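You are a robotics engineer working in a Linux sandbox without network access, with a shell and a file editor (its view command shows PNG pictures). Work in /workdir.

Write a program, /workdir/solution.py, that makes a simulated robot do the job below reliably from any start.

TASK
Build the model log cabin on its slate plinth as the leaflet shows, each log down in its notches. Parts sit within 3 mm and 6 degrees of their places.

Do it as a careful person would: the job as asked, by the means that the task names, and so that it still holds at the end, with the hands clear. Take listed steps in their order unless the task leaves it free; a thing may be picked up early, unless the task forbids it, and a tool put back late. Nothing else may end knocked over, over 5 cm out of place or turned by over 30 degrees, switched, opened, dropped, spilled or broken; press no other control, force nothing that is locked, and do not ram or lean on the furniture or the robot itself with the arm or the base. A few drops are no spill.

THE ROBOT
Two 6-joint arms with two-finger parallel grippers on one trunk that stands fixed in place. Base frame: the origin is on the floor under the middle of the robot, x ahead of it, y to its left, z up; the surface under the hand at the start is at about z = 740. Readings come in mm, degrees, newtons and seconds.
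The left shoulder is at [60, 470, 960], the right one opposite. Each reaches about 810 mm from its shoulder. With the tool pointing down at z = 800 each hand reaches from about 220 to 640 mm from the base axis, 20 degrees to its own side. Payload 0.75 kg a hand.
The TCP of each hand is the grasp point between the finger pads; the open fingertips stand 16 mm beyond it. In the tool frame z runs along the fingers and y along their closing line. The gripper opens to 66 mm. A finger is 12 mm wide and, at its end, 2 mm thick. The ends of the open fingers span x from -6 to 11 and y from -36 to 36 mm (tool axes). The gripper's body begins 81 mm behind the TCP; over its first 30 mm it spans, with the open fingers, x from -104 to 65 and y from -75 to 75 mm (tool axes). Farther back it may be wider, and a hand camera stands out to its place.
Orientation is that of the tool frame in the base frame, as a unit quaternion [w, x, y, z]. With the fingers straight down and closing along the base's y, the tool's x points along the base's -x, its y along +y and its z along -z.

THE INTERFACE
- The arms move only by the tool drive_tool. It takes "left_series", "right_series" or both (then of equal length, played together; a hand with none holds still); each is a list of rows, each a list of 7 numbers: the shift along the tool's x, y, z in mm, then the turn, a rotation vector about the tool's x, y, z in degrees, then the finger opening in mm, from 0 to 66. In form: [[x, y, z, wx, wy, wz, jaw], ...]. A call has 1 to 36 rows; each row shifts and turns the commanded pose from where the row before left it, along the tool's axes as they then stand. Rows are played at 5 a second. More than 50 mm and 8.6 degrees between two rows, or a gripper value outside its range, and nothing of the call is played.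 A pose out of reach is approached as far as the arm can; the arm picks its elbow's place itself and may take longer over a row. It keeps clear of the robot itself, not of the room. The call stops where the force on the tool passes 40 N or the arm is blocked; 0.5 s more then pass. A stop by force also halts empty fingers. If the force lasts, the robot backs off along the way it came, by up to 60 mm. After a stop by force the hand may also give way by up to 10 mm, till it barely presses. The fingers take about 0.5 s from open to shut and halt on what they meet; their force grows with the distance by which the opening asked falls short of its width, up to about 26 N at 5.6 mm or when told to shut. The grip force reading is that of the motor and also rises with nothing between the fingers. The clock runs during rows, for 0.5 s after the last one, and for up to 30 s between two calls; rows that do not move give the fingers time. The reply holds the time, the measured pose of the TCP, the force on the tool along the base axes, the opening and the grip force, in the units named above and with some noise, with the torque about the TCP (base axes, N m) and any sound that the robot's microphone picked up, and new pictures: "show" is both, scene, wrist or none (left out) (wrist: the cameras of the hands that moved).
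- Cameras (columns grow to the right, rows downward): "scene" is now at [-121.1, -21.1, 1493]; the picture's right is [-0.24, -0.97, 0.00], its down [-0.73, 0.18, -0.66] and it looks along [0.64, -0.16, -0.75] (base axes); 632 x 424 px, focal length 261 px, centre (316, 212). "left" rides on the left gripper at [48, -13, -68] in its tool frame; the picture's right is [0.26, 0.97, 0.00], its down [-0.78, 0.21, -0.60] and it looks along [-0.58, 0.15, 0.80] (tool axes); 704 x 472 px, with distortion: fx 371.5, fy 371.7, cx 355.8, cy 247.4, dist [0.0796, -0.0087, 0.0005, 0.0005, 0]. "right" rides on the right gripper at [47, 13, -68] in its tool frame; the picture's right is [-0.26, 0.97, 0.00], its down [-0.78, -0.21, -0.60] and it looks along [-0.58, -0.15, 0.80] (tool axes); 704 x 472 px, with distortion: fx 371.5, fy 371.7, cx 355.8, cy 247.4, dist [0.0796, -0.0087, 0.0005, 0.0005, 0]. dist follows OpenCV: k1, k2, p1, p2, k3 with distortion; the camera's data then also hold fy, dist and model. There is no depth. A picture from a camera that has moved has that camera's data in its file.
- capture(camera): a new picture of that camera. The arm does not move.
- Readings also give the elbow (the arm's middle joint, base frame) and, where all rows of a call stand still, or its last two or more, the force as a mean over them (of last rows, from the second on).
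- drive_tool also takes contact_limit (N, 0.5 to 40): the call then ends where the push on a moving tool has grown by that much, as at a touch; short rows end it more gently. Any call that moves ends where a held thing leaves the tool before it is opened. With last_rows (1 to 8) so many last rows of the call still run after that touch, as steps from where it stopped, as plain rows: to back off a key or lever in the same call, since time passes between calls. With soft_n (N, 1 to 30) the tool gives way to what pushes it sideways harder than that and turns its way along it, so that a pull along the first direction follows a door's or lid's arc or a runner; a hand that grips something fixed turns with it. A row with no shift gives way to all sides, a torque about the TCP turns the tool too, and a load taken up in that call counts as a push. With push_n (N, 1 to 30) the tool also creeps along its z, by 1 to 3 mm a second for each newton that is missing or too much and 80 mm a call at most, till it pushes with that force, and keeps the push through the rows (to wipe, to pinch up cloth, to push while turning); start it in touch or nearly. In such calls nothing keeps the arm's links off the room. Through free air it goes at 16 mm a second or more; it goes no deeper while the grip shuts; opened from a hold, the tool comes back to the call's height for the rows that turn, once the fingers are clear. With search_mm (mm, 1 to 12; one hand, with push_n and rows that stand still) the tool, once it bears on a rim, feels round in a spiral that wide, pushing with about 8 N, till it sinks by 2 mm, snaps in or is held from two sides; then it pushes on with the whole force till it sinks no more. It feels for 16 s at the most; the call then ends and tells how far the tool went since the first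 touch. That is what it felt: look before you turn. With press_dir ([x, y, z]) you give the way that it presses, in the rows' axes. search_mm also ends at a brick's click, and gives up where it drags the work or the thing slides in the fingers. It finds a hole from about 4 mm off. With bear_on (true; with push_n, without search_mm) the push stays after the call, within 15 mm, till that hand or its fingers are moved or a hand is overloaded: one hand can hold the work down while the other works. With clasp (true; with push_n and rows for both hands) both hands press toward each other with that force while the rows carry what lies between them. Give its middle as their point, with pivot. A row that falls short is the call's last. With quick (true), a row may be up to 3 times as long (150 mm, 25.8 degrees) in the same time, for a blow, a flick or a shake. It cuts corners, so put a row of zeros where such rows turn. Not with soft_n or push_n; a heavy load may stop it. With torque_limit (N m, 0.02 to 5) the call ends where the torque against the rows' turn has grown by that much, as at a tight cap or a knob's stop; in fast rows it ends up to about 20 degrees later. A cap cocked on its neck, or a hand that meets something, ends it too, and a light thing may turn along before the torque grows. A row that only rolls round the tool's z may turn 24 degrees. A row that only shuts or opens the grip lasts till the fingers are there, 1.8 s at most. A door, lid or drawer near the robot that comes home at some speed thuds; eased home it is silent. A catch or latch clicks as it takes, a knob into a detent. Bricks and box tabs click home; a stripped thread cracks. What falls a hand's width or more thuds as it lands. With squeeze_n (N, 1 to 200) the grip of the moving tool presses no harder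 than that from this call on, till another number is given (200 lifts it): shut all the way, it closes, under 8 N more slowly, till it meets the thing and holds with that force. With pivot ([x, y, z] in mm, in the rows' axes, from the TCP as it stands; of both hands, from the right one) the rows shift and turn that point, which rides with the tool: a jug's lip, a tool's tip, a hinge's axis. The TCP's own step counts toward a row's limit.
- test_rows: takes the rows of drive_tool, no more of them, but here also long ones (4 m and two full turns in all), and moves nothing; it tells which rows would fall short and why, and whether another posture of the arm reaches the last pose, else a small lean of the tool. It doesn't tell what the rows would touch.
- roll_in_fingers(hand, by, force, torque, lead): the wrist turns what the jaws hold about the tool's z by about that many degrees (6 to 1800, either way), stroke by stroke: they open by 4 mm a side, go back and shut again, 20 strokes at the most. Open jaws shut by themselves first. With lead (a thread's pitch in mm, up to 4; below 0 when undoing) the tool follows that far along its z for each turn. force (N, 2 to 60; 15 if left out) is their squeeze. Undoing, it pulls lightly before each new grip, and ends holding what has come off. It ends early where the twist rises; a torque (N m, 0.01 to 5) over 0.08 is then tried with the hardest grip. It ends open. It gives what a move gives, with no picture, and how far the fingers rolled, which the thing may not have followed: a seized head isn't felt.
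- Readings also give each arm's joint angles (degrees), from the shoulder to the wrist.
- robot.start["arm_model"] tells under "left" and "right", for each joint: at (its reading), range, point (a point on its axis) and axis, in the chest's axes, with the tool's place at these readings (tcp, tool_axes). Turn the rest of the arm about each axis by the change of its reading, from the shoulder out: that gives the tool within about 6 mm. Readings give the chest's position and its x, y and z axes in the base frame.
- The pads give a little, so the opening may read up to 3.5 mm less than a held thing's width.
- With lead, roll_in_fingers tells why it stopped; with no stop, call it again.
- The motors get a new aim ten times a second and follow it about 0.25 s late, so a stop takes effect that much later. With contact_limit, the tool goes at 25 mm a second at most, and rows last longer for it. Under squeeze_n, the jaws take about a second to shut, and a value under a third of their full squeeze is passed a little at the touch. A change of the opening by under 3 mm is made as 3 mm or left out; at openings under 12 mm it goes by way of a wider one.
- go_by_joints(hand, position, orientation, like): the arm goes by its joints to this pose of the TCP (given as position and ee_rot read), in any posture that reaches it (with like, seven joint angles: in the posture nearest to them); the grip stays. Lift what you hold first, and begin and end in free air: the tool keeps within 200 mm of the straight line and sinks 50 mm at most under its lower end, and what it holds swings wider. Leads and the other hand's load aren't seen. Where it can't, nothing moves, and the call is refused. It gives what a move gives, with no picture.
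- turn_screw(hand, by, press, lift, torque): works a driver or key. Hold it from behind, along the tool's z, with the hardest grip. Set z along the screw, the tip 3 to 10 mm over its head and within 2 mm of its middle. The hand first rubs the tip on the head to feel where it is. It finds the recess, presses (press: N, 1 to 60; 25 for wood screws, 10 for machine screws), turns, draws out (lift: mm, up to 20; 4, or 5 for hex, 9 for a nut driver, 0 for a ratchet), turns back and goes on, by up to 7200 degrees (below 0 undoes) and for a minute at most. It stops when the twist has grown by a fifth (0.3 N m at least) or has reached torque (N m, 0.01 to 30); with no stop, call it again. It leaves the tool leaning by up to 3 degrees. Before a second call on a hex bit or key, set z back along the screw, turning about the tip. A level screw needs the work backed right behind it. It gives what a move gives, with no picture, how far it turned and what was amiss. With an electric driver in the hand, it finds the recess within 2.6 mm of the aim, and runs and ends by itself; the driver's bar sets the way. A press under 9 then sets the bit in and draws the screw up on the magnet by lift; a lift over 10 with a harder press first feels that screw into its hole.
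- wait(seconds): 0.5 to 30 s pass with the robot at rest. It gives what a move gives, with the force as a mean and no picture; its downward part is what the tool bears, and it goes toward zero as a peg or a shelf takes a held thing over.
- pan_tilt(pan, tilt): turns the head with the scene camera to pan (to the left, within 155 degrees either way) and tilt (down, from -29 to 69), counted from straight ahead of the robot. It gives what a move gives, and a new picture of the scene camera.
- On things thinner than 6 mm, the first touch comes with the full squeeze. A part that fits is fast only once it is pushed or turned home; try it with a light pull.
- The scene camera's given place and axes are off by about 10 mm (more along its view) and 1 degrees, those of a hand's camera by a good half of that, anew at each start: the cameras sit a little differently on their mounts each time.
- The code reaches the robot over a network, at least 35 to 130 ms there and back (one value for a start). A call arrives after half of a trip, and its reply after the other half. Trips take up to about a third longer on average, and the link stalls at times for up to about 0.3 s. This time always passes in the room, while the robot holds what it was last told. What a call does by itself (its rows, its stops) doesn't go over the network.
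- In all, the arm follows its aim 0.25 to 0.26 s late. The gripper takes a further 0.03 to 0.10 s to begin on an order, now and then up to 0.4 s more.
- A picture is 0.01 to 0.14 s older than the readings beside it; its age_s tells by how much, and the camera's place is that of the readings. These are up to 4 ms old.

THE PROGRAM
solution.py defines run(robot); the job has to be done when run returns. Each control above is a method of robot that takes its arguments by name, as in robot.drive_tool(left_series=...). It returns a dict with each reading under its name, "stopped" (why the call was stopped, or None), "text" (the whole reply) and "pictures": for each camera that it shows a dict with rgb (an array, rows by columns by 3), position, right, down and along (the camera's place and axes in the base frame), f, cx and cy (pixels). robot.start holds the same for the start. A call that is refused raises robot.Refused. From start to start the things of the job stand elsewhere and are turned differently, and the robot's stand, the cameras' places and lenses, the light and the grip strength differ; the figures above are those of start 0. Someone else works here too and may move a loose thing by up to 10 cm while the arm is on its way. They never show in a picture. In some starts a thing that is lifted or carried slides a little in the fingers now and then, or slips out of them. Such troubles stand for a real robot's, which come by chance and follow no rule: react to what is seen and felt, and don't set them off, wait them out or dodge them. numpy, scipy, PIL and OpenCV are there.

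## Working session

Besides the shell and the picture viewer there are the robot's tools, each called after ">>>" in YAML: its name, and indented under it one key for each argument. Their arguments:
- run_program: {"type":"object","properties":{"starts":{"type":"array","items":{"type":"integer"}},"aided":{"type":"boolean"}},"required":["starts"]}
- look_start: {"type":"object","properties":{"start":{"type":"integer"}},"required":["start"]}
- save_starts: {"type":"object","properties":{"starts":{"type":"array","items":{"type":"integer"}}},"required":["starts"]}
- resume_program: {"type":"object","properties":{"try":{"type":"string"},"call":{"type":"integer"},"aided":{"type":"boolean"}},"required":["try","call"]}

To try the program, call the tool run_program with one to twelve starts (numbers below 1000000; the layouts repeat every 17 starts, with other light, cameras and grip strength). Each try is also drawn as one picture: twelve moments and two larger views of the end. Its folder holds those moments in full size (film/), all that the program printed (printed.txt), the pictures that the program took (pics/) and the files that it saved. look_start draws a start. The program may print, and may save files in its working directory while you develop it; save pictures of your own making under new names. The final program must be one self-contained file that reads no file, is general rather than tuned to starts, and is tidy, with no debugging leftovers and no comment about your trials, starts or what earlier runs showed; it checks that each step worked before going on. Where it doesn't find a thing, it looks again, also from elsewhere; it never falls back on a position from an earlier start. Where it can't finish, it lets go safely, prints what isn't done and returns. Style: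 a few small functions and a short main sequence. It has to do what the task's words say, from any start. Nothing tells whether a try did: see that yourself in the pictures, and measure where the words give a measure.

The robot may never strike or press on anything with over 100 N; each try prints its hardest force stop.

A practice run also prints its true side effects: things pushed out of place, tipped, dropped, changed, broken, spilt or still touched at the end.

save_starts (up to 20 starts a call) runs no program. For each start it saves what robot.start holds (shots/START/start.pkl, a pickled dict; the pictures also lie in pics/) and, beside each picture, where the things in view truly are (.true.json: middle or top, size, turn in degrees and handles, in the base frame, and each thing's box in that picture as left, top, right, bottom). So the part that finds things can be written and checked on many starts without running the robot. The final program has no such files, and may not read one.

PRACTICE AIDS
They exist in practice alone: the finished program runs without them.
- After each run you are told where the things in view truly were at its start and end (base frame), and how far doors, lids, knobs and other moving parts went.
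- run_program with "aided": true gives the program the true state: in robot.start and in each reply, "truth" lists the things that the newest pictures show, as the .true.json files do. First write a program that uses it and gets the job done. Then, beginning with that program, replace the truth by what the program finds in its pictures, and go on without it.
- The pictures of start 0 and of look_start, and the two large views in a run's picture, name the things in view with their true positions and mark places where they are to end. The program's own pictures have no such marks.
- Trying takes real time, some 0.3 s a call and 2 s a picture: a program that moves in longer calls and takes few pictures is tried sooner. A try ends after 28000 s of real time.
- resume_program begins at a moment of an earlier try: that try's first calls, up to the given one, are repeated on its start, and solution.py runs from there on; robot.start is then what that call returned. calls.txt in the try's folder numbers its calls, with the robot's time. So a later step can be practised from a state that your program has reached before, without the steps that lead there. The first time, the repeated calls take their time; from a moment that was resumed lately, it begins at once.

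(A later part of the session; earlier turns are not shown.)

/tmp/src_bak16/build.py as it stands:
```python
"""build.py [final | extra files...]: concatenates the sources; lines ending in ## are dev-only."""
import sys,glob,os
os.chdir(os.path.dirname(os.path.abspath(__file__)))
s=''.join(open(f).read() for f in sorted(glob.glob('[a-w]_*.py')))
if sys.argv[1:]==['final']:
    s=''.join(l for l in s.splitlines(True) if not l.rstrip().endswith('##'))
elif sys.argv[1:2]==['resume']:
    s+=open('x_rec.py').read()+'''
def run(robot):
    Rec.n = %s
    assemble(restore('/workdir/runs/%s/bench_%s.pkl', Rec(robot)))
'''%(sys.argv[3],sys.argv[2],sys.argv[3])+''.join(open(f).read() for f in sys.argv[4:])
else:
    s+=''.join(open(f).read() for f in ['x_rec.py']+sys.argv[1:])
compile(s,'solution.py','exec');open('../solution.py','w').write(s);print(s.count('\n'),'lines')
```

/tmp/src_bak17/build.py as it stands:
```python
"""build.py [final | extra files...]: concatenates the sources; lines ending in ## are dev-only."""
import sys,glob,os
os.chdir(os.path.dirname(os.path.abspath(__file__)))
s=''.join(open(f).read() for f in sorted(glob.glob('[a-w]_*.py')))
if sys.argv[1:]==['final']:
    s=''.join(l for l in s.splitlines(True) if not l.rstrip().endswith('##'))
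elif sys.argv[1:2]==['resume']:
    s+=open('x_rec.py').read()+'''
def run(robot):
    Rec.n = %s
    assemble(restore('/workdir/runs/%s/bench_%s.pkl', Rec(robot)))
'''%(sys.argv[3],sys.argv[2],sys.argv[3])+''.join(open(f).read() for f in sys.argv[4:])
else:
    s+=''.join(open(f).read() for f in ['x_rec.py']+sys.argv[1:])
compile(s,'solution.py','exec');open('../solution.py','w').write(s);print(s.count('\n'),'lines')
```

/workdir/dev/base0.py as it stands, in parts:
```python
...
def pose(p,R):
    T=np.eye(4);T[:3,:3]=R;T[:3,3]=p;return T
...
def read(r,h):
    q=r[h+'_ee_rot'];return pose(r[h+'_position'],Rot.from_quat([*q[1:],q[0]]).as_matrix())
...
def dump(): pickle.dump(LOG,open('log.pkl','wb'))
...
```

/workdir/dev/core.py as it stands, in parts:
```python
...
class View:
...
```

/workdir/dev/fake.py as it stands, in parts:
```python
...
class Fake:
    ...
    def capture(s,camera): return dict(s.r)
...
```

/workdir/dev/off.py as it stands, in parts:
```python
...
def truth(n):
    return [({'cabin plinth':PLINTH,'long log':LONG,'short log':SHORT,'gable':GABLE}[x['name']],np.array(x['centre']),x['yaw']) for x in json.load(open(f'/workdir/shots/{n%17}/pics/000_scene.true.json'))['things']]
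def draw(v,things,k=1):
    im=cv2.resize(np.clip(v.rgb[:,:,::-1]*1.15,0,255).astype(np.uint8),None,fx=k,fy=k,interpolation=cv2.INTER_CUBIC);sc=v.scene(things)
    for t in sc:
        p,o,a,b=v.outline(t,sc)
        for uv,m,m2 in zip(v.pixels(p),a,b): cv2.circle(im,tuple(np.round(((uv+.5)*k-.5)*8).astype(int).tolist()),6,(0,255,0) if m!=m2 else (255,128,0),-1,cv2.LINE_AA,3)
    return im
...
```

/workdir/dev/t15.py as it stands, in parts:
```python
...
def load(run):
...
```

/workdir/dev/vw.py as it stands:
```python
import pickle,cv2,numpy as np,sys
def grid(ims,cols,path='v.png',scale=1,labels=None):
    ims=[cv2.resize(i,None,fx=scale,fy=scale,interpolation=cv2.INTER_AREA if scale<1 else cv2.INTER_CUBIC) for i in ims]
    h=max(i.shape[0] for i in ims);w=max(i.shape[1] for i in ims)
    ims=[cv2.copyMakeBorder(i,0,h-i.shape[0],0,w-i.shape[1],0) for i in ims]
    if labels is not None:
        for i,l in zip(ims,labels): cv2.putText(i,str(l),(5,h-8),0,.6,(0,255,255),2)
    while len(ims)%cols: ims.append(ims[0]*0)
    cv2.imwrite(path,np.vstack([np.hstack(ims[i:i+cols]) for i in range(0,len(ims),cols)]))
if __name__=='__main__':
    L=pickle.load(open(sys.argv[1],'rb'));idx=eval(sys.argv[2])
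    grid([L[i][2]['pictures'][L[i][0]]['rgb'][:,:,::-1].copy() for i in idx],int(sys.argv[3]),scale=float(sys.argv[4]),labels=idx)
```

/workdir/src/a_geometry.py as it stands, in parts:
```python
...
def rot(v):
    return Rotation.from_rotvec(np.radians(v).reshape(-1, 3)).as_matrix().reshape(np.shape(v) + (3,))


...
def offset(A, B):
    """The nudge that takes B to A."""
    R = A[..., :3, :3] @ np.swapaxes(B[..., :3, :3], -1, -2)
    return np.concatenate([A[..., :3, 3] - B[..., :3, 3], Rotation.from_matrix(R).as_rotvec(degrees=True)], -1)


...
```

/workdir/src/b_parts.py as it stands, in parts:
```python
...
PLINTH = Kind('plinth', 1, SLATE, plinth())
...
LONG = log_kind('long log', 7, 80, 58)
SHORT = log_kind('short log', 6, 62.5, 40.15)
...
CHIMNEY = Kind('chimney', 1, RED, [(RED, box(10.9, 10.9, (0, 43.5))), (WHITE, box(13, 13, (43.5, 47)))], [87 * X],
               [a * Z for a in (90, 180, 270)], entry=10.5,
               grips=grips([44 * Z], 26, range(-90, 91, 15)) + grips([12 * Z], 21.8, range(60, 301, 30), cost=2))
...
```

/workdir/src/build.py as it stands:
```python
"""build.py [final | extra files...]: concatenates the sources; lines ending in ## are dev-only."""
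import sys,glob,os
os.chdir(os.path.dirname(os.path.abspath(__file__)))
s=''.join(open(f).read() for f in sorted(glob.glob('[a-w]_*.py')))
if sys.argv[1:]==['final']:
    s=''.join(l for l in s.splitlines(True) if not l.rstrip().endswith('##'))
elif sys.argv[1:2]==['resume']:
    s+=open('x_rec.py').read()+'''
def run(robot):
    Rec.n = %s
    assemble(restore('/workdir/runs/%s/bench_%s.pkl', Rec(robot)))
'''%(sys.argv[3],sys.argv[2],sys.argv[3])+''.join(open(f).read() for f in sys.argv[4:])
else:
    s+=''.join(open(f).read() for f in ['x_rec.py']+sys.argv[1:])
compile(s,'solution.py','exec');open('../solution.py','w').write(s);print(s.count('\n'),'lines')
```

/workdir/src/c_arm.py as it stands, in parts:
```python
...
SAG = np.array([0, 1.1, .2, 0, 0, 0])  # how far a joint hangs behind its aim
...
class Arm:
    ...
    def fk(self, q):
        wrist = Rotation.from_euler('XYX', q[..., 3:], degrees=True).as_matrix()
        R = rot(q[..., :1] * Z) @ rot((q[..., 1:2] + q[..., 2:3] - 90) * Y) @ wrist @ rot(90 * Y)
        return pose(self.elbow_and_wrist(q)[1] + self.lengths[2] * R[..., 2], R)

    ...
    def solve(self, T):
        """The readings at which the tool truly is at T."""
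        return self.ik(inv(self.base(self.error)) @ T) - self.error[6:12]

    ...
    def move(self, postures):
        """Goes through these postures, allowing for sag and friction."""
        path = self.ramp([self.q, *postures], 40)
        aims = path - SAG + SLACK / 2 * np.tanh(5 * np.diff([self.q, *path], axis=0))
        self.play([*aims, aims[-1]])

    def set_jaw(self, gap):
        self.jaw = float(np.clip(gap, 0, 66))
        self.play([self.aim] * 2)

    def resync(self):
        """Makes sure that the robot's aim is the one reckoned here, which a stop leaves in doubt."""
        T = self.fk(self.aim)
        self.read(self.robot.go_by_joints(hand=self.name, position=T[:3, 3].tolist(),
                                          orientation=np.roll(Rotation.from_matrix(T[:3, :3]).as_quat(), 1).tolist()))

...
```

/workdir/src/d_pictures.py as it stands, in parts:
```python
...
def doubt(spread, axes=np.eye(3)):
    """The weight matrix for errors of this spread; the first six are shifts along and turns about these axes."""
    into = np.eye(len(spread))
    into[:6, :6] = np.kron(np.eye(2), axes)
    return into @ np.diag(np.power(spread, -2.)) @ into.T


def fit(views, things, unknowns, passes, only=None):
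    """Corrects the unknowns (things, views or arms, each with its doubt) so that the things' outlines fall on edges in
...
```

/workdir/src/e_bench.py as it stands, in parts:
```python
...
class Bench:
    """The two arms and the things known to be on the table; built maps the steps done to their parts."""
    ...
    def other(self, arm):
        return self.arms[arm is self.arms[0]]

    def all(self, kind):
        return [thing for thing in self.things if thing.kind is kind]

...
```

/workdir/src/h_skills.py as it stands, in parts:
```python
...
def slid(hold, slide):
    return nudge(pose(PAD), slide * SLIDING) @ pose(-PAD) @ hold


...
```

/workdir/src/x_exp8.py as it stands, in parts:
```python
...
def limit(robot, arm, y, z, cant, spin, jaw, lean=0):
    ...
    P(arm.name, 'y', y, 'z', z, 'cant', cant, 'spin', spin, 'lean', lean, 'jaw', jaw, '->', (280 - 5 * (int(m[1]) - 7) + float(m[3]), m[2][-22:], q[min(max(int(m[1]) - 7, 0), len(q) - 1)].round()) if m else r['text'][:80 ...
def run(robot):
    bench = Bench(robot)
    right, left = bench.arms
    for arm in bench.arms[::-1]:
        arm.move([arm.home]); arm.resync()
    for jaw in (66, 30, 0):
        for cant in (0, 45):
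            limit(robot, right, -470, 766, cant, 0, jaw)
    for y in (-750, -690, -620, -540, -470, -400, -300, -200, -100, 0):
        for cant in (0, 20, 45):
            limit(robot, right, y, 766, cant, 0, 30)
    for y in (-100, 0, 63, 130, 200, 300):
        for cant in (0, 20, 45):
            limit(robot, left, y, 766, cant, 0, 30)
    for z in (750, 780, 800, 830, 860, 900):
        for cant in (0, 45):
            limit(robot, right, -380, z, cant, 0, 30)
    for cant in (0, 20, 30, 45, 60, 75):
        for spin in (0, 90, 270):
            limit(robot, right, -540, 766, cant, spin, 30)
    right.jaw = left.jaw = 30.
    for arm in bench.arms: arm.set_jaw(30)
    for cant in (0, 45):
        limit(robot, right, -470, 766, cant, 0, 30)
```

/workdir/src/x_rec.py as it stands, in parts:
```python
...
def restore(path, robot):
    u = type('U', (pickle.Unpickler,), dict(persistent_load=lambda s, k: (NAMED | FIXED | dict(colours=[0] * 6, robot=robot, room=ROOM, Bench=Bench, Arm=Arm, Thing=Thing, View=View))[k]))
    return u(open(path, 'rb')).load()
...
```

```bash
cd /workdir; cat > dev/t31.py <<'E'
import sys;sys.path.insert(0,'/workdir/dev')
from off import *
for n in range(17):
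    T=truth(n)
    print(n,[ (c[:2].round().tolist(),round(y)) for k,c,y in T if k is PLINTH], [(k.name[:4],c[:2].round().tolist(),round(y)) for k,c,y in T if k is not PLINTH and (c[0]<250 or max(norm(c[:2]-[60,470*np.sign(c[1]-T[0][1][1])]),0)>590)],len(T))
ims=[cv2.imread(f'/workdir/shots/{n}/pics/000_scene.png')[40:330,60:632] for n in range(17)]
ims+=[ims[0]*0]
cv2.imwrite('/workdir/dev/v.png',np.vstack([np.hstack(ims[i:i+3]) for i in range(0,18,3)]))
E
python dev/t31.py
```

```text
0 [([436.0, -211.0], -85)] [('long', [475.0, 32.0], -177)] 16
1 [([416.0, -189.0], -5)] [] 16
2 [([451.0, -311.0], 174)] [('long', [527.0, 59.0], -97), ('long', [579.0, 53.0], -97), ('long', [436.0, -53.0], -7)] 16
3 [([379.0, -323.0], -91)] [('shor', [227.0, -555.0], -92), ('long', [225.0, 40.0], -89), ('long', [537.0, 57.0], 92), ('gabl', [222.0, -709.0], -92), ('long', [358.0, -79.0], 1)] 16
4 [([431.0, -220.0], -89)] [] 16
5 [([395.0, -306.0], 96)] [('shor', [225.0, -564.0], -88), ('long', [223.0, 66.0], -89), ('gabl', [231.0, -718.0], -88), ('long', [320.0, -72.0], 1)] 16
6 [([404.0, -131.0], 86)] [] 16
7 [([371.0, -173.0], 4)] [('shor', [230.0, -388.0], -90), ('long', [225.0, 198.0], -89), ('gabl', [230.0, -542.0], -90)] 16
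8 [([415.0, -318.0], -81)] [('shor', [244.0, -471.0], -87), ('long', [211.0, 63.0], -90), ('gabl', [230.0, -692.0], -90)] 16
9 [([401.0, -227.0], -86)] [('shor', [230.0, -438.0], -90), ('long', [218.0, 160.0], -88), ('gabl', [230.0, -592.0], -90)] 16
10 [([462.0, -230.0], -92)] [('long', [587.0, 146.0], -89), ('long', [486.0, 10.0], -173)] 16
11 [([409.0, -223.0], -169)] [('long', [580.0, 166.0], 82)] 16
12 [([473.0, -310.0], -95)] [('long', [532.0, 79.0], -92), ('long', [627.0, 75.0], 56), ('long', [481.0, -38.0], -174)] 16
13 [([398.0, -229.0], -91)] [('shor', [230.0, -438.0], -90), ('long', [210.0, 176.0], -91), ('gabl', [230.0, -592.0], -90)] 16
14 [([427.0, -117.0], -88)] [] 16
15 [([382.0, -184.0], 6)] [('long', [564.0, 161.0], 126)] 16
16 [([447.0, -215.0], -97)] [] 16
```

View /workdir/dev/v.png

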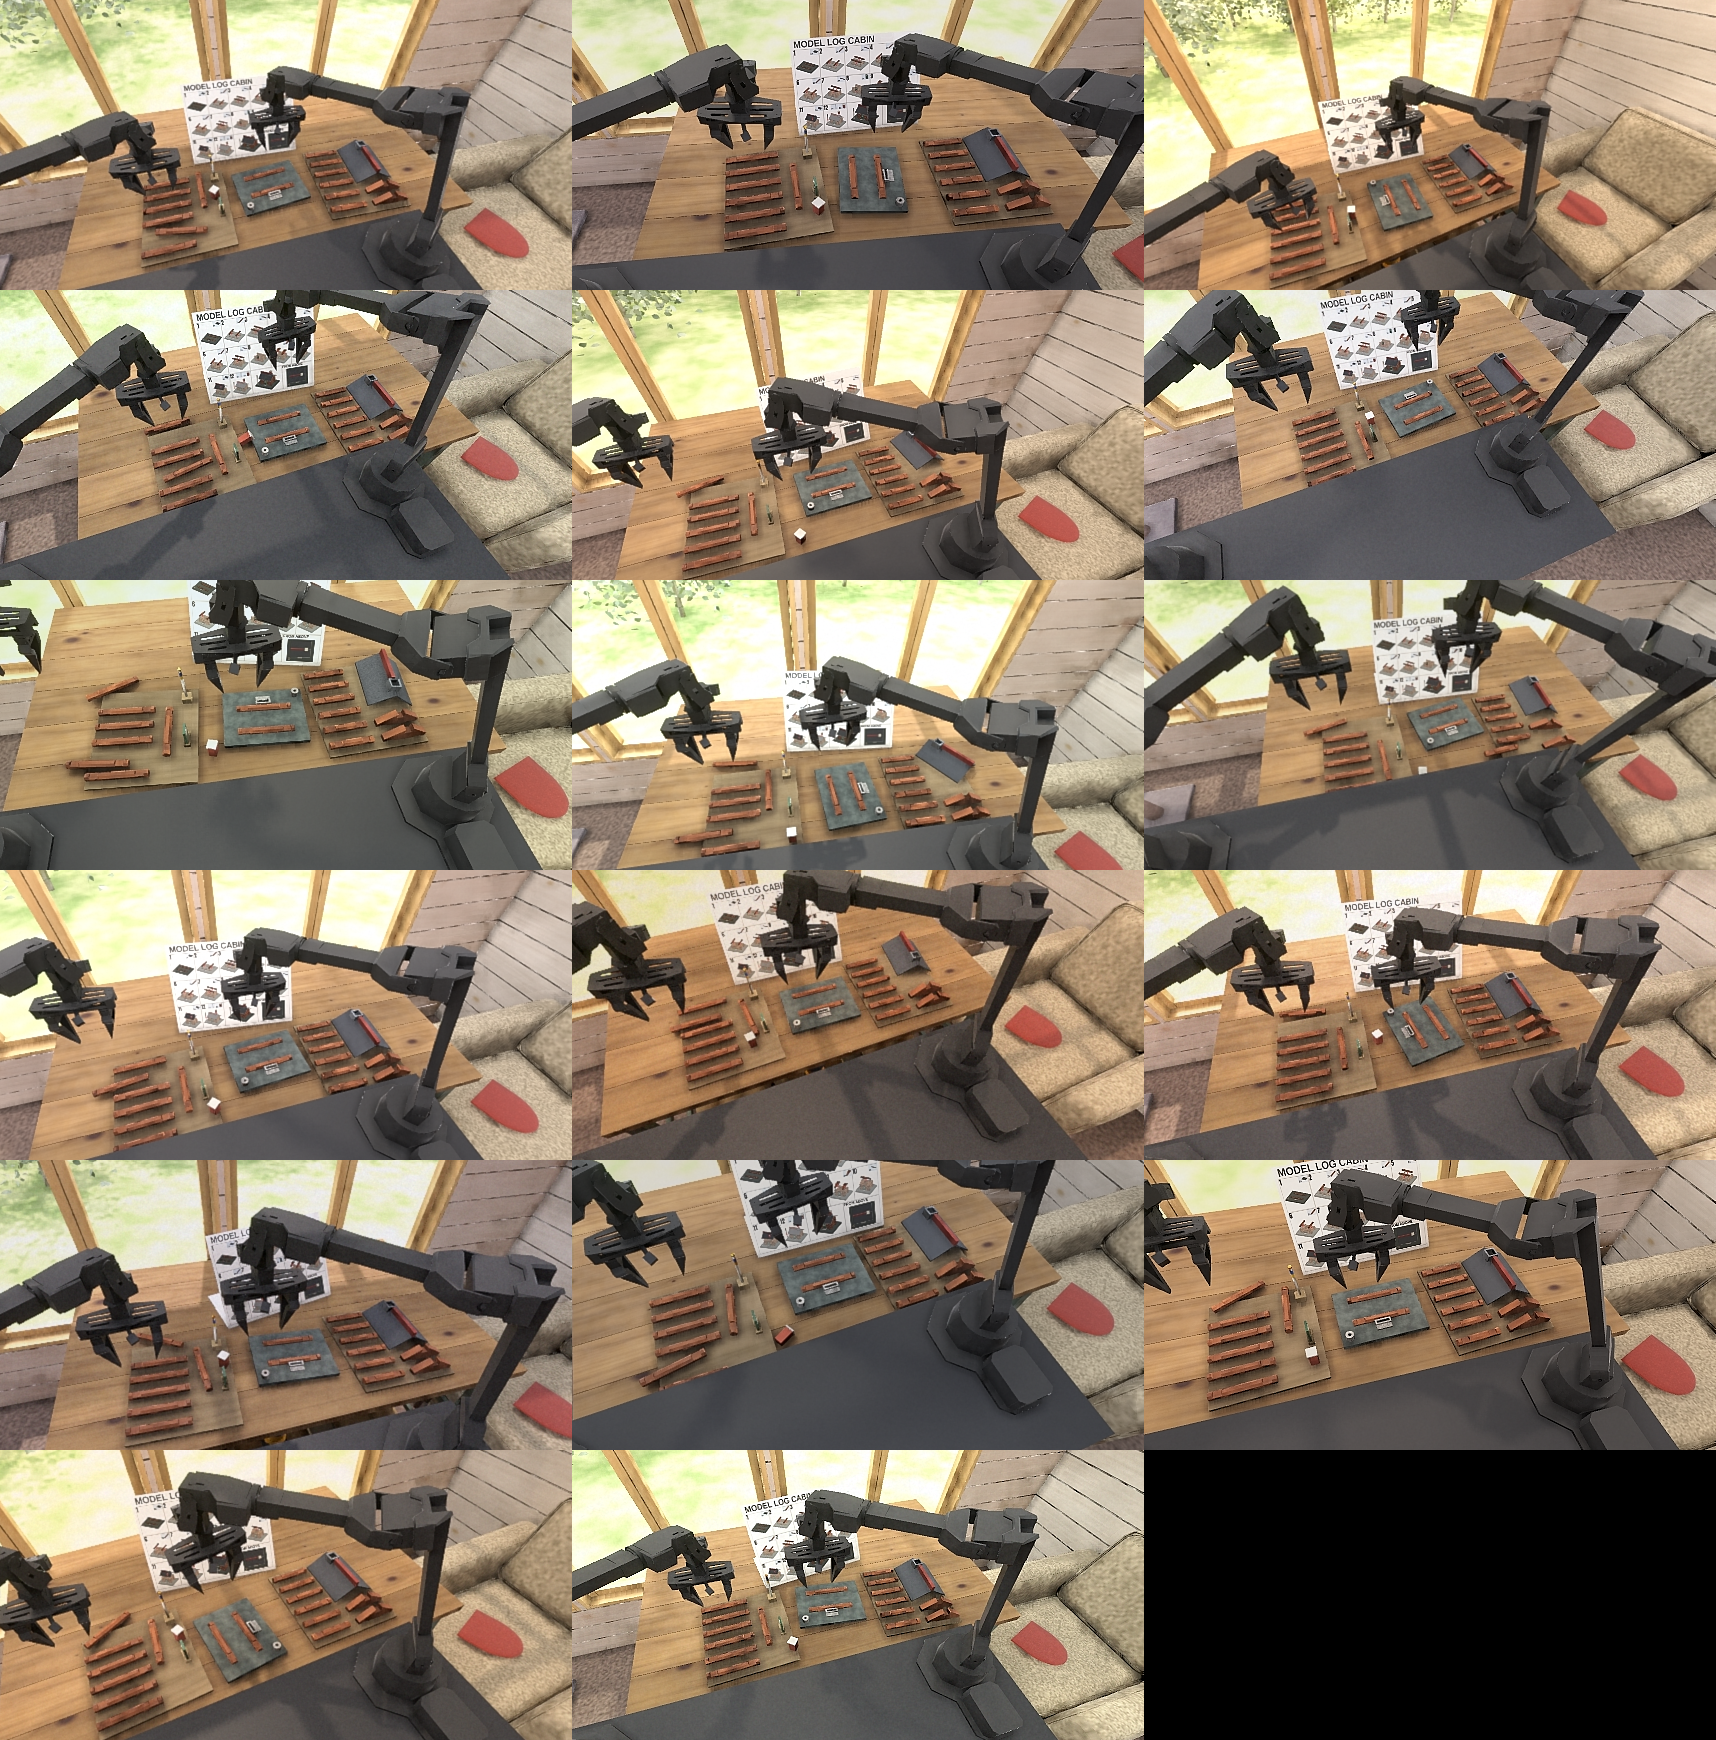

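```bash
cd /workdir/src; python - <<'E'
s=open('x_exp8.py').read()
s=s[:s.index('def run')]+'''
def run(robot):
    bench = Bench(robot)
    right, left = bench.arms
    for arm in bench.arms[::-1]:
        arm.move([arm.home]); arm.resync()
    for jaw in (45, 35, 27):
        right.set_jaw(jaw)
        for y in (-300, -440, -550):
            for cant in (0, 8, 16, 24, 32):
                limit(robot, right, y, 766, cant, 0, jaw)
    for lean in (-30, 30):
        for cant in (0, 16):
            limit(robot, right, -300, 766, cant, 0, jaw, lean)
    right.set_jaw(42)
    for spin in (0, 90, 270):
        for cant in (0, 15, 30, 45):
            limit(robot, right, -100, 800, cant, spin, 42)
'''
open('x_exp8.py','w').write(s)
E
python build.py x_exp8.py; cat > ../dev/t32.py <<'E'
import sys;sys.path.insert(0,'/workdir/dev')
from off import *
for run in sorted(glob.glob('/workdir/runs/01[89]_*')):
    f=sorted(glob.glob(run+'/bench_*.pkl'),key=lambda f:int(f.split('_')[-1][:-4]))[0]
    b=restore(f,None);n=int(run.split('start')[1]);T=truth(n)
    out=[]
    for kind,arm in ((SHORT,b.arms[0]),(LONG,b.arms[1])):
        t=min(b.all(kind),key=lambda t:t.T[0,3]);c=min((c for k,c,y in T if k is kind),key=lambda c:norm(c-t.T[:3,3]))
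        tool=pose(t.T[:3,3]+9*Z,rot(90*Z)@rot(180*Y))
        out+=[c,t.T[:3,3].round(),arm.fk(arm.solve(tool)-SAG)[:3,3].round(),offset(arm.fk(arm.solve(tool)-SAG),tool)[4].round(1),'|']
    print(n,*out,b.all(CHIMNEY)[0].T[:3,3].round())
E
python ../dev/t32.py
```

```text
1587 lines
1 [ 270. -458.  759.] [ 276. -463.  759.] [ 275. -457.  772.] -0.7 | [261. 145. 759.] [262. 141. 759.] [265. 150. 778.] 4.1 | [316. -29. 749.]
2 [ 328. -549.  759.] [ 328. -540.  759.] [ 332. -552.  774.] -3.2 | [321.  83. 759.] [321.  92. 759.] [325.  81. 778.] 0.2 | [ 444. -116.  749.]
4 [ 280. -438.  759.] [ 282. -437.  759.] [ 285. -435.  772.] -2.7 | [270. 191. 759.] [272. 194. 759.] [270. 182. 775.] -2.4 | [264. -64. 740.]
5 [ 225. -564.  759.] [ 217. -567.  759.] [ 230. -565.  770.] -0.8 | [223.  66. 759.] [219.  64. 759.] [222.  57. 777.] -1.3 | [ 384. -122.  749.]
10 [ 326. -445.  759.] [ 332. -460.  759.] [ 331. -443.  769.] 1.0 | [327. 143. 759.] [330. 129. 759.] [330. 139. 777.] 0.2 | [383.   7. 749.]
13 [ 230. -438.  759.] [ 219. -425.  759.] [ 233. -439.  772.] -4.0 | [210. 176. 759.] [208. 189. 759.] [215. 173. 774.] -1.7 | [237. -26. 751.]
3 [ 227. -555.  759.] [ 218. -542.  759.] [ 230. -561.  771.] -2.9 | [225.  40. 759.] [218.  54. 759.] [231.  42. 776.] -0.3 | [ 378. -150.  750.]
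6 [ 274. -352.  759.] [ 276. -349.  759.] [ 278. -350.  773.] -1.4 | [271. 278. 759.] [272. 281. 759.] [274. 271. 772.] -1.6 | [312.  31. 740.]
7 [ 230. -388.  759.] [ 230. -384.  759.] [ 234. -389.  771.] -0.6 | [225. 198. 759.] [230. 204. 759.] [228. 191. 773.] -2.1 | [237.  29. 749.]
8 [ 244. -471.  759.] [ 249. -475.  759.] [ 248. -470.  771.] -1.2 | [211.  63. 759.] [216.  60. 759.] [212.  57. 773.] -2.4 | [ 217. -174.  740.]
```

>>> run_program:
  starts: [8]
  aided: true

```text
start 8: the program ran to its end; ended at 17 s after 69 calls; force stops 0; side effects: none; picture: runs/022_start8/film.png
truly, at the start (base frame, mm): cabin plinth middle [415.0, -318.0, 757.0], turned -81.0 degrees; short log middle [244.0, -471.0, 759.0], turned -87.0 degrees; long log middle [211.0, 63.0, 759.0], turned -90.0 degrees; short log middle [282.0, -538.0, 759.0], turned -90.0 degrees; long log middle [263.0, 63.0, 759.0], turned -90.0 degrees; short log middle [334.0, -538.0, 759.0], turned -90.0 degrees; long log middle [315.0, 63.0, 759.0], turned -90.0 degrees; short log middle [386.0, -538.0, 759.0], turned -90.0 degrees; long log middle [367.0, 62.0, 759.0], turned -90.0 degrees; short log middle [438.0, -538.0, 759.0], turned -90.0 degrees; long log middle [419.0, 62.0, 759.0], turned -90.0 degrees; short log middle [490.0, -538.0, 759.0], turned -90.0 degrees; long log middle [480.0, 130.0, 759.0], turned -78.0 degrees; gable middle [230.0, -692.0, 772.0], turned -90.0 degrees; gable middle [311.0, -686.0, 772.0], turned 82.0 degrees; long log middle [295.0, -59.0, 759.0], turned 2.0 degrees
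truly, at the end (base frame, mm): cabin plinth middle [415.0, -318.0, 757.0], turned -81.0 degrees; short log middle [244.0, -471.0, 759.0], turned -87.0 degrees; long log middle [211.0, 63.0, 759.0], turned -90.0 degrees; short log middle [282.0, -538.0, 759.0], turned -90.0 degrees; long log middle [263.0, 63.0, 759.0], turned -90.0 degrees; short log middle [334.0, -538.0, 759.0], turned -90.0 degrees; long log middle [315.0, 63.0, 759.0], turned -90.0 degrees; short log middle [386.0, -538.0, 759.0], turned -90.0 degrees; long log middle [367.0, 62.0, 759.0], turned -90.0 degrees; short log middle [438.0, -538.0, 759.0], turned -90.0 degrees; long log middle [419.0, 62.0, 759.0], turned -90.0 degrees; short log middle [490.0, -538.0, 759.0], turned -90.0 degrees; long log middle [480.0, 130.0, 759.0], turned -78.0 degrees; gable middle [230.0, -692.0, 772.0], turned -90.0 degrees; gable middle [311.0, -686.0, 772.0], turned 82.0 degrees; long log middle [295.0, -59.0, 759.0], turned 2.0 degrees
```

```bash
cd /workdir/runs/022_start8; awk '{print $3,$5,"cant",$7,"spin",$9,"lean",$11,"jaw",$13,$15}' out.txt | paste - - - - - | tr -d '(,' | sed 's/spin 0 //g; s/lean 0 //g'
```

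```text
-300 766 cant 0 jaw 45 228.0	-300 766 cant 8 jaw 45 220.0	-300 766 cant 16 jaw 45 213.0	-300 766 cant 24 jaw 45 207.0	-300 766 cant 32 jaw 45 205.0
-440 766 cant 0 jaw 45 245.0	-440 766 cant 8 jaw 45 233.0	-440 766 cant 16 jaw 45 220.0	-440 766 cant 24 jaw 45 207.0	-440 766 cant 32 jaw 45 205.0
-550 766 cant 0 jaw 45 238.0	-550 766 cant 8 jaw 45 225.0	-550 766 cant 16 jaw 45 213.0	-550 766 cant 24 jaw 45 207.0	-550 766 cant 32 jaw 45 205.0
-300 766 cant 0 jaw 35 223.0	-300 766 cant 8 jaw 35 215.0	-300 766 cant 16 jaw 35 208.0	-300 766 cant 24 jaw 35 202.0	-300 766 cant 32 jaw 35 200.0
-440 766 cant 0 jaw 35 245.0	-440 766 cant 8 jaw 35 233.0	-440 766 cant 16 jaw 35 220.0	-440 766 cant 24 jaw 35 207.0	-440 766 cant 32 jaw 35 200.0
-550 766 cant 0 jaw 35 238.0	-550 766 cant 8 jaw 35 225.0	-550 766 cant 16 jaw 35 212.0	-550 766 cant 24 jaw 35 202.0	-550 766 cant 32 jaw 35 200.0
-300 766 cant 0 jaw 27 218.0	-300 766 cant 8 jaw 27 211.0	-300 766 cant 16 jaw 27 205.0	-300 766 cant 24 jaw 27 198.0	-300 766 cant 32 jaw 27 197.0
-440 766 cant 0 jaw 27 245.0	-440 766 cant 8 jaw 27 233.0	-440 766 cant 16 jaw 27 220.0	-440 766 cant 24 jaw 27 207.0	-440 766 cant 32 jaw 27 196.0
-550 766 cant 0 jaw 27 238.0	-550 766 cant 8 jaw 27 225.0	-550 766 cant 16 jaw 27 212.0	-550 766 cant 24 jaw 27 199.0	-550 766 cant 32 jaw 27 197.0
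-300 766 cant 0 lean -30 jaw 27 254.0	-300 766 cant 16 lean -30 jaw 27 219.0	-300 766 cant 0 lean 30 jaw 27 254.0	-300 766 cant 16 lean 30 jaw 27 219.0	-100 800 cant 0 jaw 42 222.0
-100 800 cant 15 jaw 42 210.0	-100 800 cant 30 jaw 42 206.0	-100 800 cant 45 jaw 42 205.0	-100 800 cant 0 spin 90 jaw 42 199.0	-100 800 cant 15 spin 90 jaw 42 188.0
-100 800 cant 30 spin 90 jaw 42 187.0	-100 800 cant 45 spin 90 jaw 42 190.0	-100 800 cant 0 spin 270 jaw 42 195.0	-100 800 cant 15 spin 270 jaw 42 190.0	-100 800 cant 30 spin 270 jaw 42 194.0
-100 800 cant 45 spin 270 jaw 42 195.0				
```

```bash
cd /workdir/src; cat > x_exp9.py <<'E'


def run(robot):
    for name in ('left', 'right'):
        pickle.dump(robot.capture(camera=name), open(name + '.pkl', 'wb'))
E
python build.py x_exp9.py; sed -n '318,326p' ../runs/019_start6/calls.txt; ls ../runs/019_start6/st | grep '^3[0-9][0-9]' | tr '\n' ' '
```

```text
1559 lines
318 468.9 s drive_tool
319 470.1 s drive_tool
320 476.6 s drive_tool
321 481.8 s drive_tool
322 482.8 s drive_tool
323 482.9 s capture
324 484.0 s drive_tool
325 484.8 s drive_tool
326 487.2 s drive_tool
323.pkl 361.pkl 396.pkl 
```

>>> resume_program:
  try: "019_start6"
  call: 323
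  aided: true

```text
start 6: the program ran to its end; ended at 483 s after 2 calls; force stops 0; side effects: lc long6 is still touched; picture: runs/023_start6/film.png
truly, at the start (base frame, mm): cabin plinth middle [404.0, -131.0, 757.0], turned 86.0 degrees; short log middle [274.0, -352.0, 759.0], turned -88.0 degrees; long log middle [271.0, 278.0, 759.0], turned -94.0 degrees; short log middle [326.0, -350.0, 759.0], turned -88.0 degrees; long log middle [312.0, 330.0, 759.0], turned 83.0 degrees; short log middle [378.0, -348.0, 759.0], turned -88.0 degrees; long log middle [375.0, 270.0, 759.0], turned -94.0 degrees; short log middle [430.0, -347.0, 759.0], turned -88.0 degrees; long log middle [426.0, 266.0, 759.0], turned -94.0 degrees; short log middle [482.0, -345.0, 759.0], turned -88.0 degrees; long log middle [478.0, 262.0, 759.0], turned -94.0 degrees; short log middle [534.0, -343.0, 759.0], turned -88.0 degrees; long log middle [576.0, 310.0, 757.0], turned -63.0 degrees; gable middle [280.0, -506.0, 772.0], turned -88.0 degrees; gable middle [332.0, -504.0, 772.0], turned -88.0 degrees; long log middle [391.0, 146.0, 759.0], turned -4.0 degrees
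truly, at the end (base frame, mm): cabin plinth middle [404.0, -131.0, 757.0], turned 86.0 degrees; short log middle [274.0, -352.0, 759.0], turned -88.0 degrees; long log middle [271.0, 278.0, 759.0], turned -94.0 degrees; short log middle [326.0, -350.0, 759.0], turned -88.0 degrees; long log middle [312.0, 330.0, 759.0], turned 83.0 degrees; short log middle [396.0, -73.0, 767.0], turned 177.0 degrees; long log middle [352.0, -128.0, 777.0], turned 86.0 degrees; short log middle [388.0, -188.0, 767.0], turned 177.0 degrees; long log middle [426.0, 266.0, 759.0], turned -94.0 degrees; long log middle [478.0, 262.0, 759.0], turned -94.0 degrees; short log middle [534.0, -343.0, 759.0], turned -88.0 degrees; long log middle [576.0, 310.0, 757.0], turned -63.0 degrees; gable middle [280.0, -506.0, 772.0], turned -88.0 degrees; gable middle [332.0, -504.0, 772.0], turned -88.0 degrees; long log middle [267.0, 62.0, 910.0], turned 3.0 degrees; toy door middle [357.0, 95.0, 778.0], turned -4.0 degrees
```

```bash
cd /workdir; cat > dev/t33.py <<'E'
import sys;sys.path.insert(0,'/workdir/dev')
from off import *
b=restore('/workdir/runs/019_start6/st/323.pkl',None)
V=[View(pickle.load(open(f'/workdir/runs/023_start6/{a.name}.pkl','rb'))['pictures'][a.name],a,b.other(a)) for a in b.arms]
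part=b.arms[1].load
grid([draw(v,[part]) for v in V]+[np.clip(v.rgb[:,:,::-1],0,255).astype(np.uint8) for v in V],2,scale=1,labels=['r','l','',''])
E
python dev/t33.py; cat dev/vw.py
```

```text
import pickle,cv2,numpy as np,sys
def grid(ims,cols,path='v.png',scale=1,labels=None):
    ims=[cv2.resize(i,None,fx=scale,fy=scale,interpolation=cv2.INTER_AREA if scale<1 else cv2.INTER_CUBIC) for i in ims]
    h=max(i.shape[0] for i in ims);w=max(i.shape[1] for i in ims)
    ims=[cv2.copyMakeBorder(i,0,h-i.shape[0],0,w-i.shape[1],0) for i in ims]
    if labels is not None:
        for i,l in zip(ims,labels): cv2.putText(i,str(l),(5,h-8),0,.6,(0,255,255),2)
    while len(ims)%cols: ims.append(ims[0]*0)
    cv2.imwrite(path,np.vstack([np.hstack(ims[i:i+cols]) for i in range(0,len(ims),cols)]))
if __name__=='__main__':
    L=pickle.load(open(sys.argv[1],'rb'));idx=eval(sys.argv[2])
    grid([L[i][2]['pictures'][L[i][0]]['rgb'][:,:,::-1].copy() for i in idx],int(sys.argv[3]),scale=float(sys.argv[4]),labels=idx)
```

View /workdir/dev/v.png

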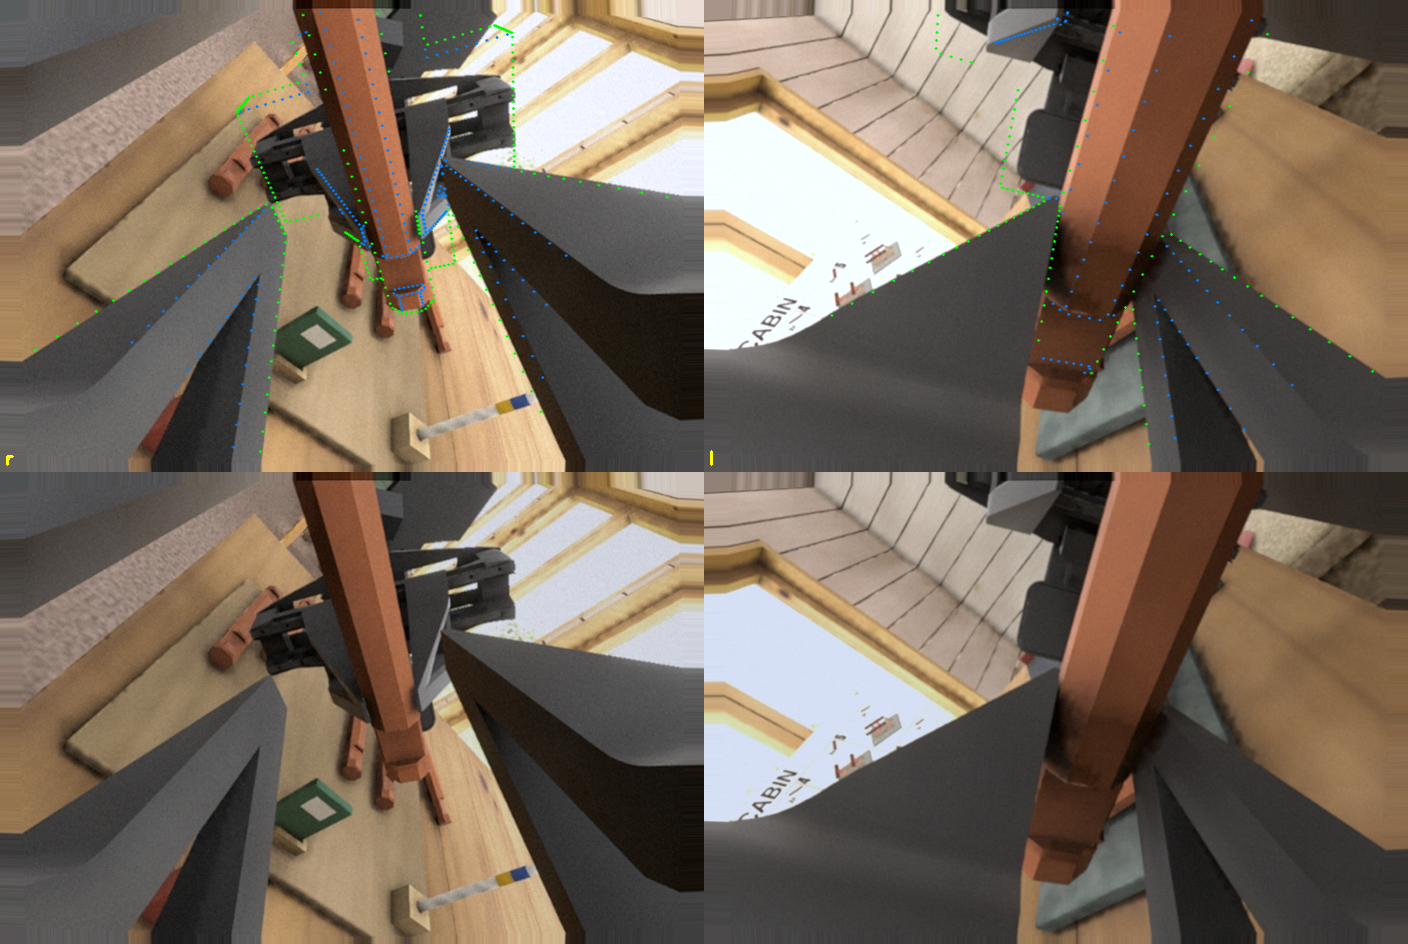

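```bash
cd /workdir; mv v.png dev/v.png; sed -i "s#path='v.png'#path='/workdir/dev/v.png'#" dev/vw.py
```

```text
(no output)
```

View /workdir/dev/v.png

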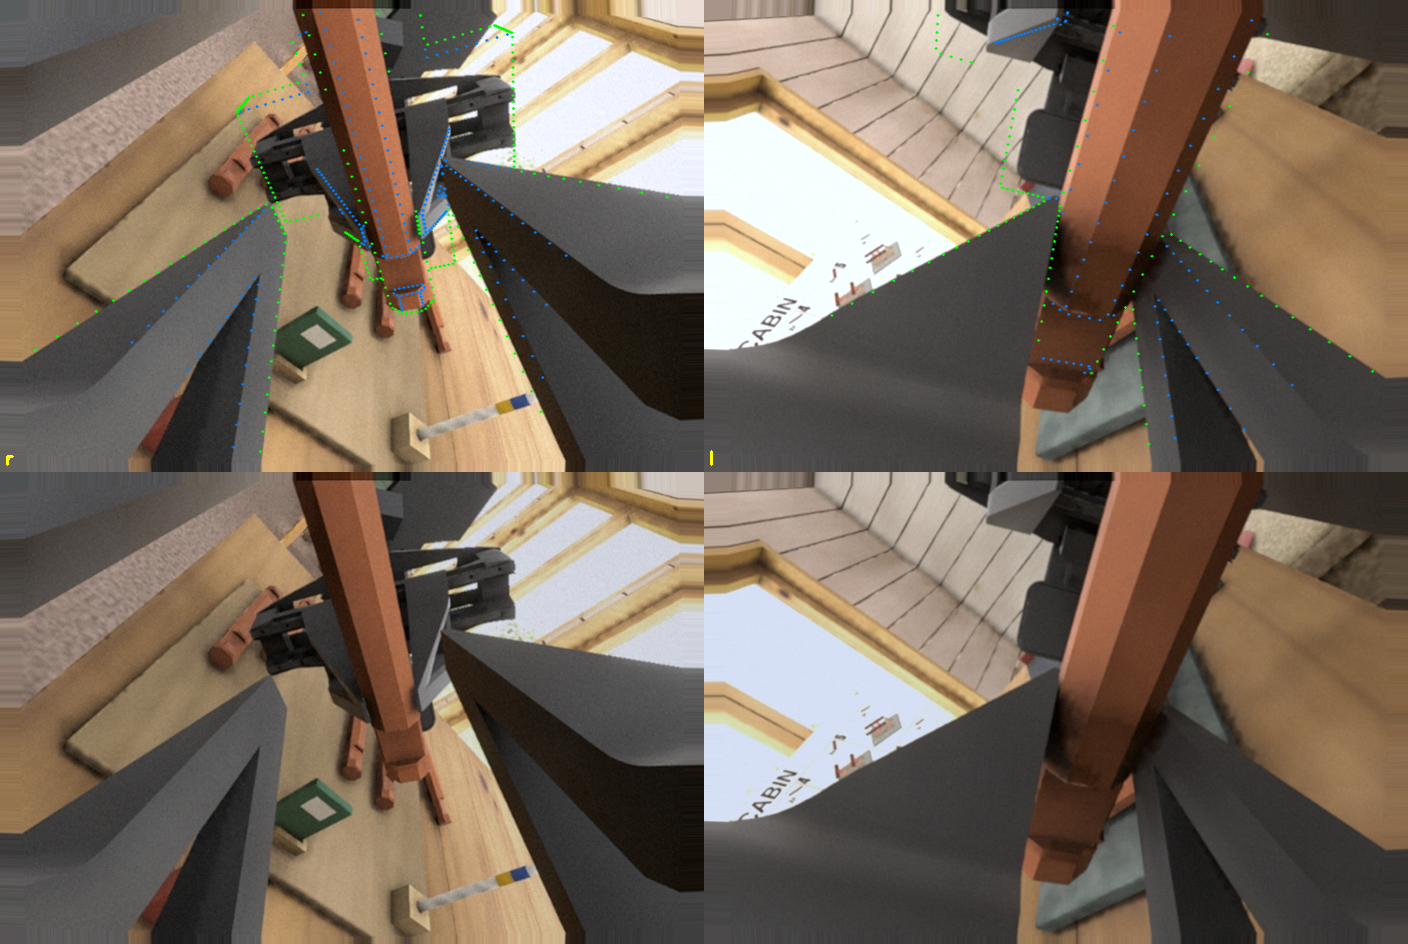

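```bash
cd /workdir; cat > dev/t34.py <<'E'
import sys;sys.path.insert(0,'/workdir/dev')
from off import *
b=restore('/workdir/runs/019_start6/st/323.pkl',None)
facing,own=[View(pickle.load(open(f'/workdir/runs/023_start6/{a.name}.pkl','rb'))['pictures'][a.name],a,b.other(a)) for a in b.arms]
g=b.arms[1];part=g.load;hold=g.hold;tool=g.pose
PS=[(14, 8), (6, 4), (3, 2), (1.2,)]
for name,views,un in (('own',[own],{}),('both',[own,facing],{facing:doubt([2.5,2.5,2.5,.5,.5,.5,.2])})):
  for things in ([part],b.things):
    print(name,len(things))
    rng=np.random.default_rng(1)
    for k in range(8):
        facing.error=np.zeros(7)
        s=rng.normal(0,[6,0,3,0,10,0])*bool(k)
        part.T=tool@slid(hold,s)
        sh=fit(views,things,{part:doubt([5,.3,3,1,4,.6],tool[:3,:3])}|un,PS,[part])[part]
        print('  ',s[[0,2,4]],'%.2f'%sh,offset(inv(tool)@part.T,hold),facing.error)
E
python dev/t34.py
```

```text
own 1
   [0. 0. 0.] 0.41 [ 0.75 -0.24  2.63  0.35 -3.16 -0.16] [0. 0. 0. 0. 0. 0. 0.]
   [-3.22  1.09  0.28] 0.54 [-1.76 -0.27  2.46  0.38 -4.43 -0.24] [0. 0. 0. 0. 0. 0. 0.]
   [-4.42 -1.45  0.4 ] 0.48 [-3.81 -0.3   2.18  0.41 -4.13 -0.24] [0. 0. 0. 0. 0. 0. 0.]
   [-4.69  0.02 12.94] 0.17 [-3.18 -0.11 -6.04  0.07 12.69  0.19] [0. 0. 0. 0. 0. 0. 0.]
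   [-16.27  -0.52   2.14] 0.52 [-16.09  -0.26   1.27   0.43  -3.79  -0.43] [0. 0. 0. 0. 0. 0. 0.]
   [12.71 -1.13  6.47] 0.23 [13.43 -0.16 -2.22 -0.02  6.25  0.12] [0. 0. 0. 0. 0. 0. 0.]
   [ -3.08   0.5  -12.27] 0.39 [ -3.37   0.16   8.15   0.09 -10.05   0.04] [0. 0. 0. 0. 0. 0. 0.]
   [-0.43 -0.29  0.36] 0.40 [ 0.33 -0.25  2.57  0.35 -2.99 -0.19] [0. 0. 0. 0. 0. 0. 0.]
own 23
   [0. 0. 0.] 0.48 [ 0.96 -0.26  2.55  0.34 -3.33 -0.16] [0. 0. 0. 0. 0. 0. 0.]
   [-3.22  1.09  0.28] 0.52 [-1.59 -0.26  2.45  0.39 -3.56 -0.29] [0. 0. 0. 0. 0. 0. 0.]
   [-4.42 -1.45  0.4 ] 0.46 [-2.68 -0.31  2.08  0.28 -2.42 -0.27] [0. 0. 0. 0. 0. 0. 0.]
   [-4.69  0.02 12.94] 0.18 [-3.79 -0.1  -5.32  0.03 13.22  0.09] [0. 0. 0. 0. 0. 0. 0.]
   [-16.27  -0.52   2.14] 0.53 [-15.54  -0.25   1.47   0.45  -3.26  -0.44] [0. 0. 0. 0. 0. 0. 0.]
   [12.71 -1.13  6.47] 0.24 [13.63 -0.11 -3.43  0.06  7.19  0.19] [0. 0. 0. 0. 0. 0. 0.]
   [ -3.08   0.5  -12.27] 0.36 [-3.49  0.15  7.97  0.03 -9.48  0.07] [0. 0. 0. 0. 0. 0. 0.]
   [-0.43 -0.29  0.36] 0.56 [ 0.64 -0.29  2.61  0.42 -4.39 -0.15] [0. 0. 0. 0. 0. 0. 0.]
both 1
   [0. 0. 0.] 0.44 [ 0.56 -0.23  2.78  0.29 -4.59 -0.1 ] [-0.    1.31  1.25  0.08 -0.04  0.04  0.01]
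   [-3.22  1.09  0.28] 0.45 [ 0.41 -0.21  2.84  0.28 -4.58 -0.13] [ 0.1   1.27  1.17  0.07 -0.05  0.02  0.02]
   [-4.42 -1.45  0.4 ] 0.47 [-1.52 -0.27  2.49  0.31 -4.6  -0.2 ] [ 0.95  0.91  0.87  0.05 -0.05 -0.05  0.02]
   [-4.69  0.02 12.94] 0.31 [ 1.97 -0.1  -8.19 -0.14 12.    0.29] [ 1.65 -2.1   0.3  -0.15 -0.08 -0.26 -0.  ]
   [-16.27  -0.52   2.14] 0.46 [-8.52 -0.33  1.73  0.33 -4.84 -0.24] [ 3.37 -0.88 -0.14 -0.08 -0.18 -0.36  0.03]
   [12.71 -1.13  6.47] 0.35 [10.83 -0.08 -1.94 -0.2   7.07  0.05] [-0.17  1.09  1.12  0.05 -0.01  0.04  0.01]
   [ -3.08   0.5  -12.27] 0.43 [-1.96  0.1   7.37  0.35 -8.11 -0.25] [ 0.19 -0.59  0.75  0.09 -0.08  0.02 -0.  ]
   [-0.43 -0.29  0.36] 0.43 [ 0.53 -0.23  2.75  0.27 -4.51 -0.09] [ 0.03  1.29  1.24  0.07 -0.04  0.03  0.02]
both 23
   [0. 0. 0.] 0.49 [ 1.23 -0.22  2.86  0.26 -4.74 -0.13] [-0.46  1.37  1.45  0.1  -0.05  0.08  0.  ]
   [-3.22  1.09  0.28] 0.49 [ 0.35 -0.21  2.86  0.27 -4.58 -0.13] [-0.02  1.09  1.25  0.06 -0.06  0.02  0.  ]
   [-4.42 -1.45  0.4 ] 0.52 [-1.31 -0.27  2.5   0.26 -4.6  -0.18] [ 0.69  0.8   1.02  0.04 -0.05 -0.04 -0.  ]
   [-4.69  0.02 12.94] 0.28 [ 2.21 -0.14 -6.9  -0.15 10.77  0.18] [ 2.1  -1.64  0.26 -0.14 -0.17 -0.29  0.01]
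   [-16.27  -0.52   2.14] 0.50 [-9.   -0.32  1.74  0.34 -4.63 -0.19] [ 3.56 -1.18 -0.18 -0.12 -0.17 -0.39  0.02]
   [12.71 -1.13  6.47] 0.36 [10.9  -0.1  -1.85 -0.15  7.57 -0.02] [-0.14  0.79  1.11  0.04 -0.12  0.03  0.01]
   [ -3.08   0.5  -12.27] 0.44 [-2.05  0.09  7.49  0.09 -8.18 -0.15] [ 0.11 -0.68  0.72  0.08 -0.14  0.02 -0.01]
   [-0.43 -0.29  0.36] 0.48 [ 0.93 -0.23  2.8   0.25 -4.63 -0.13] [-0.31  1.28  1.4   0.08 -0.05  0.05  0.  ]
```

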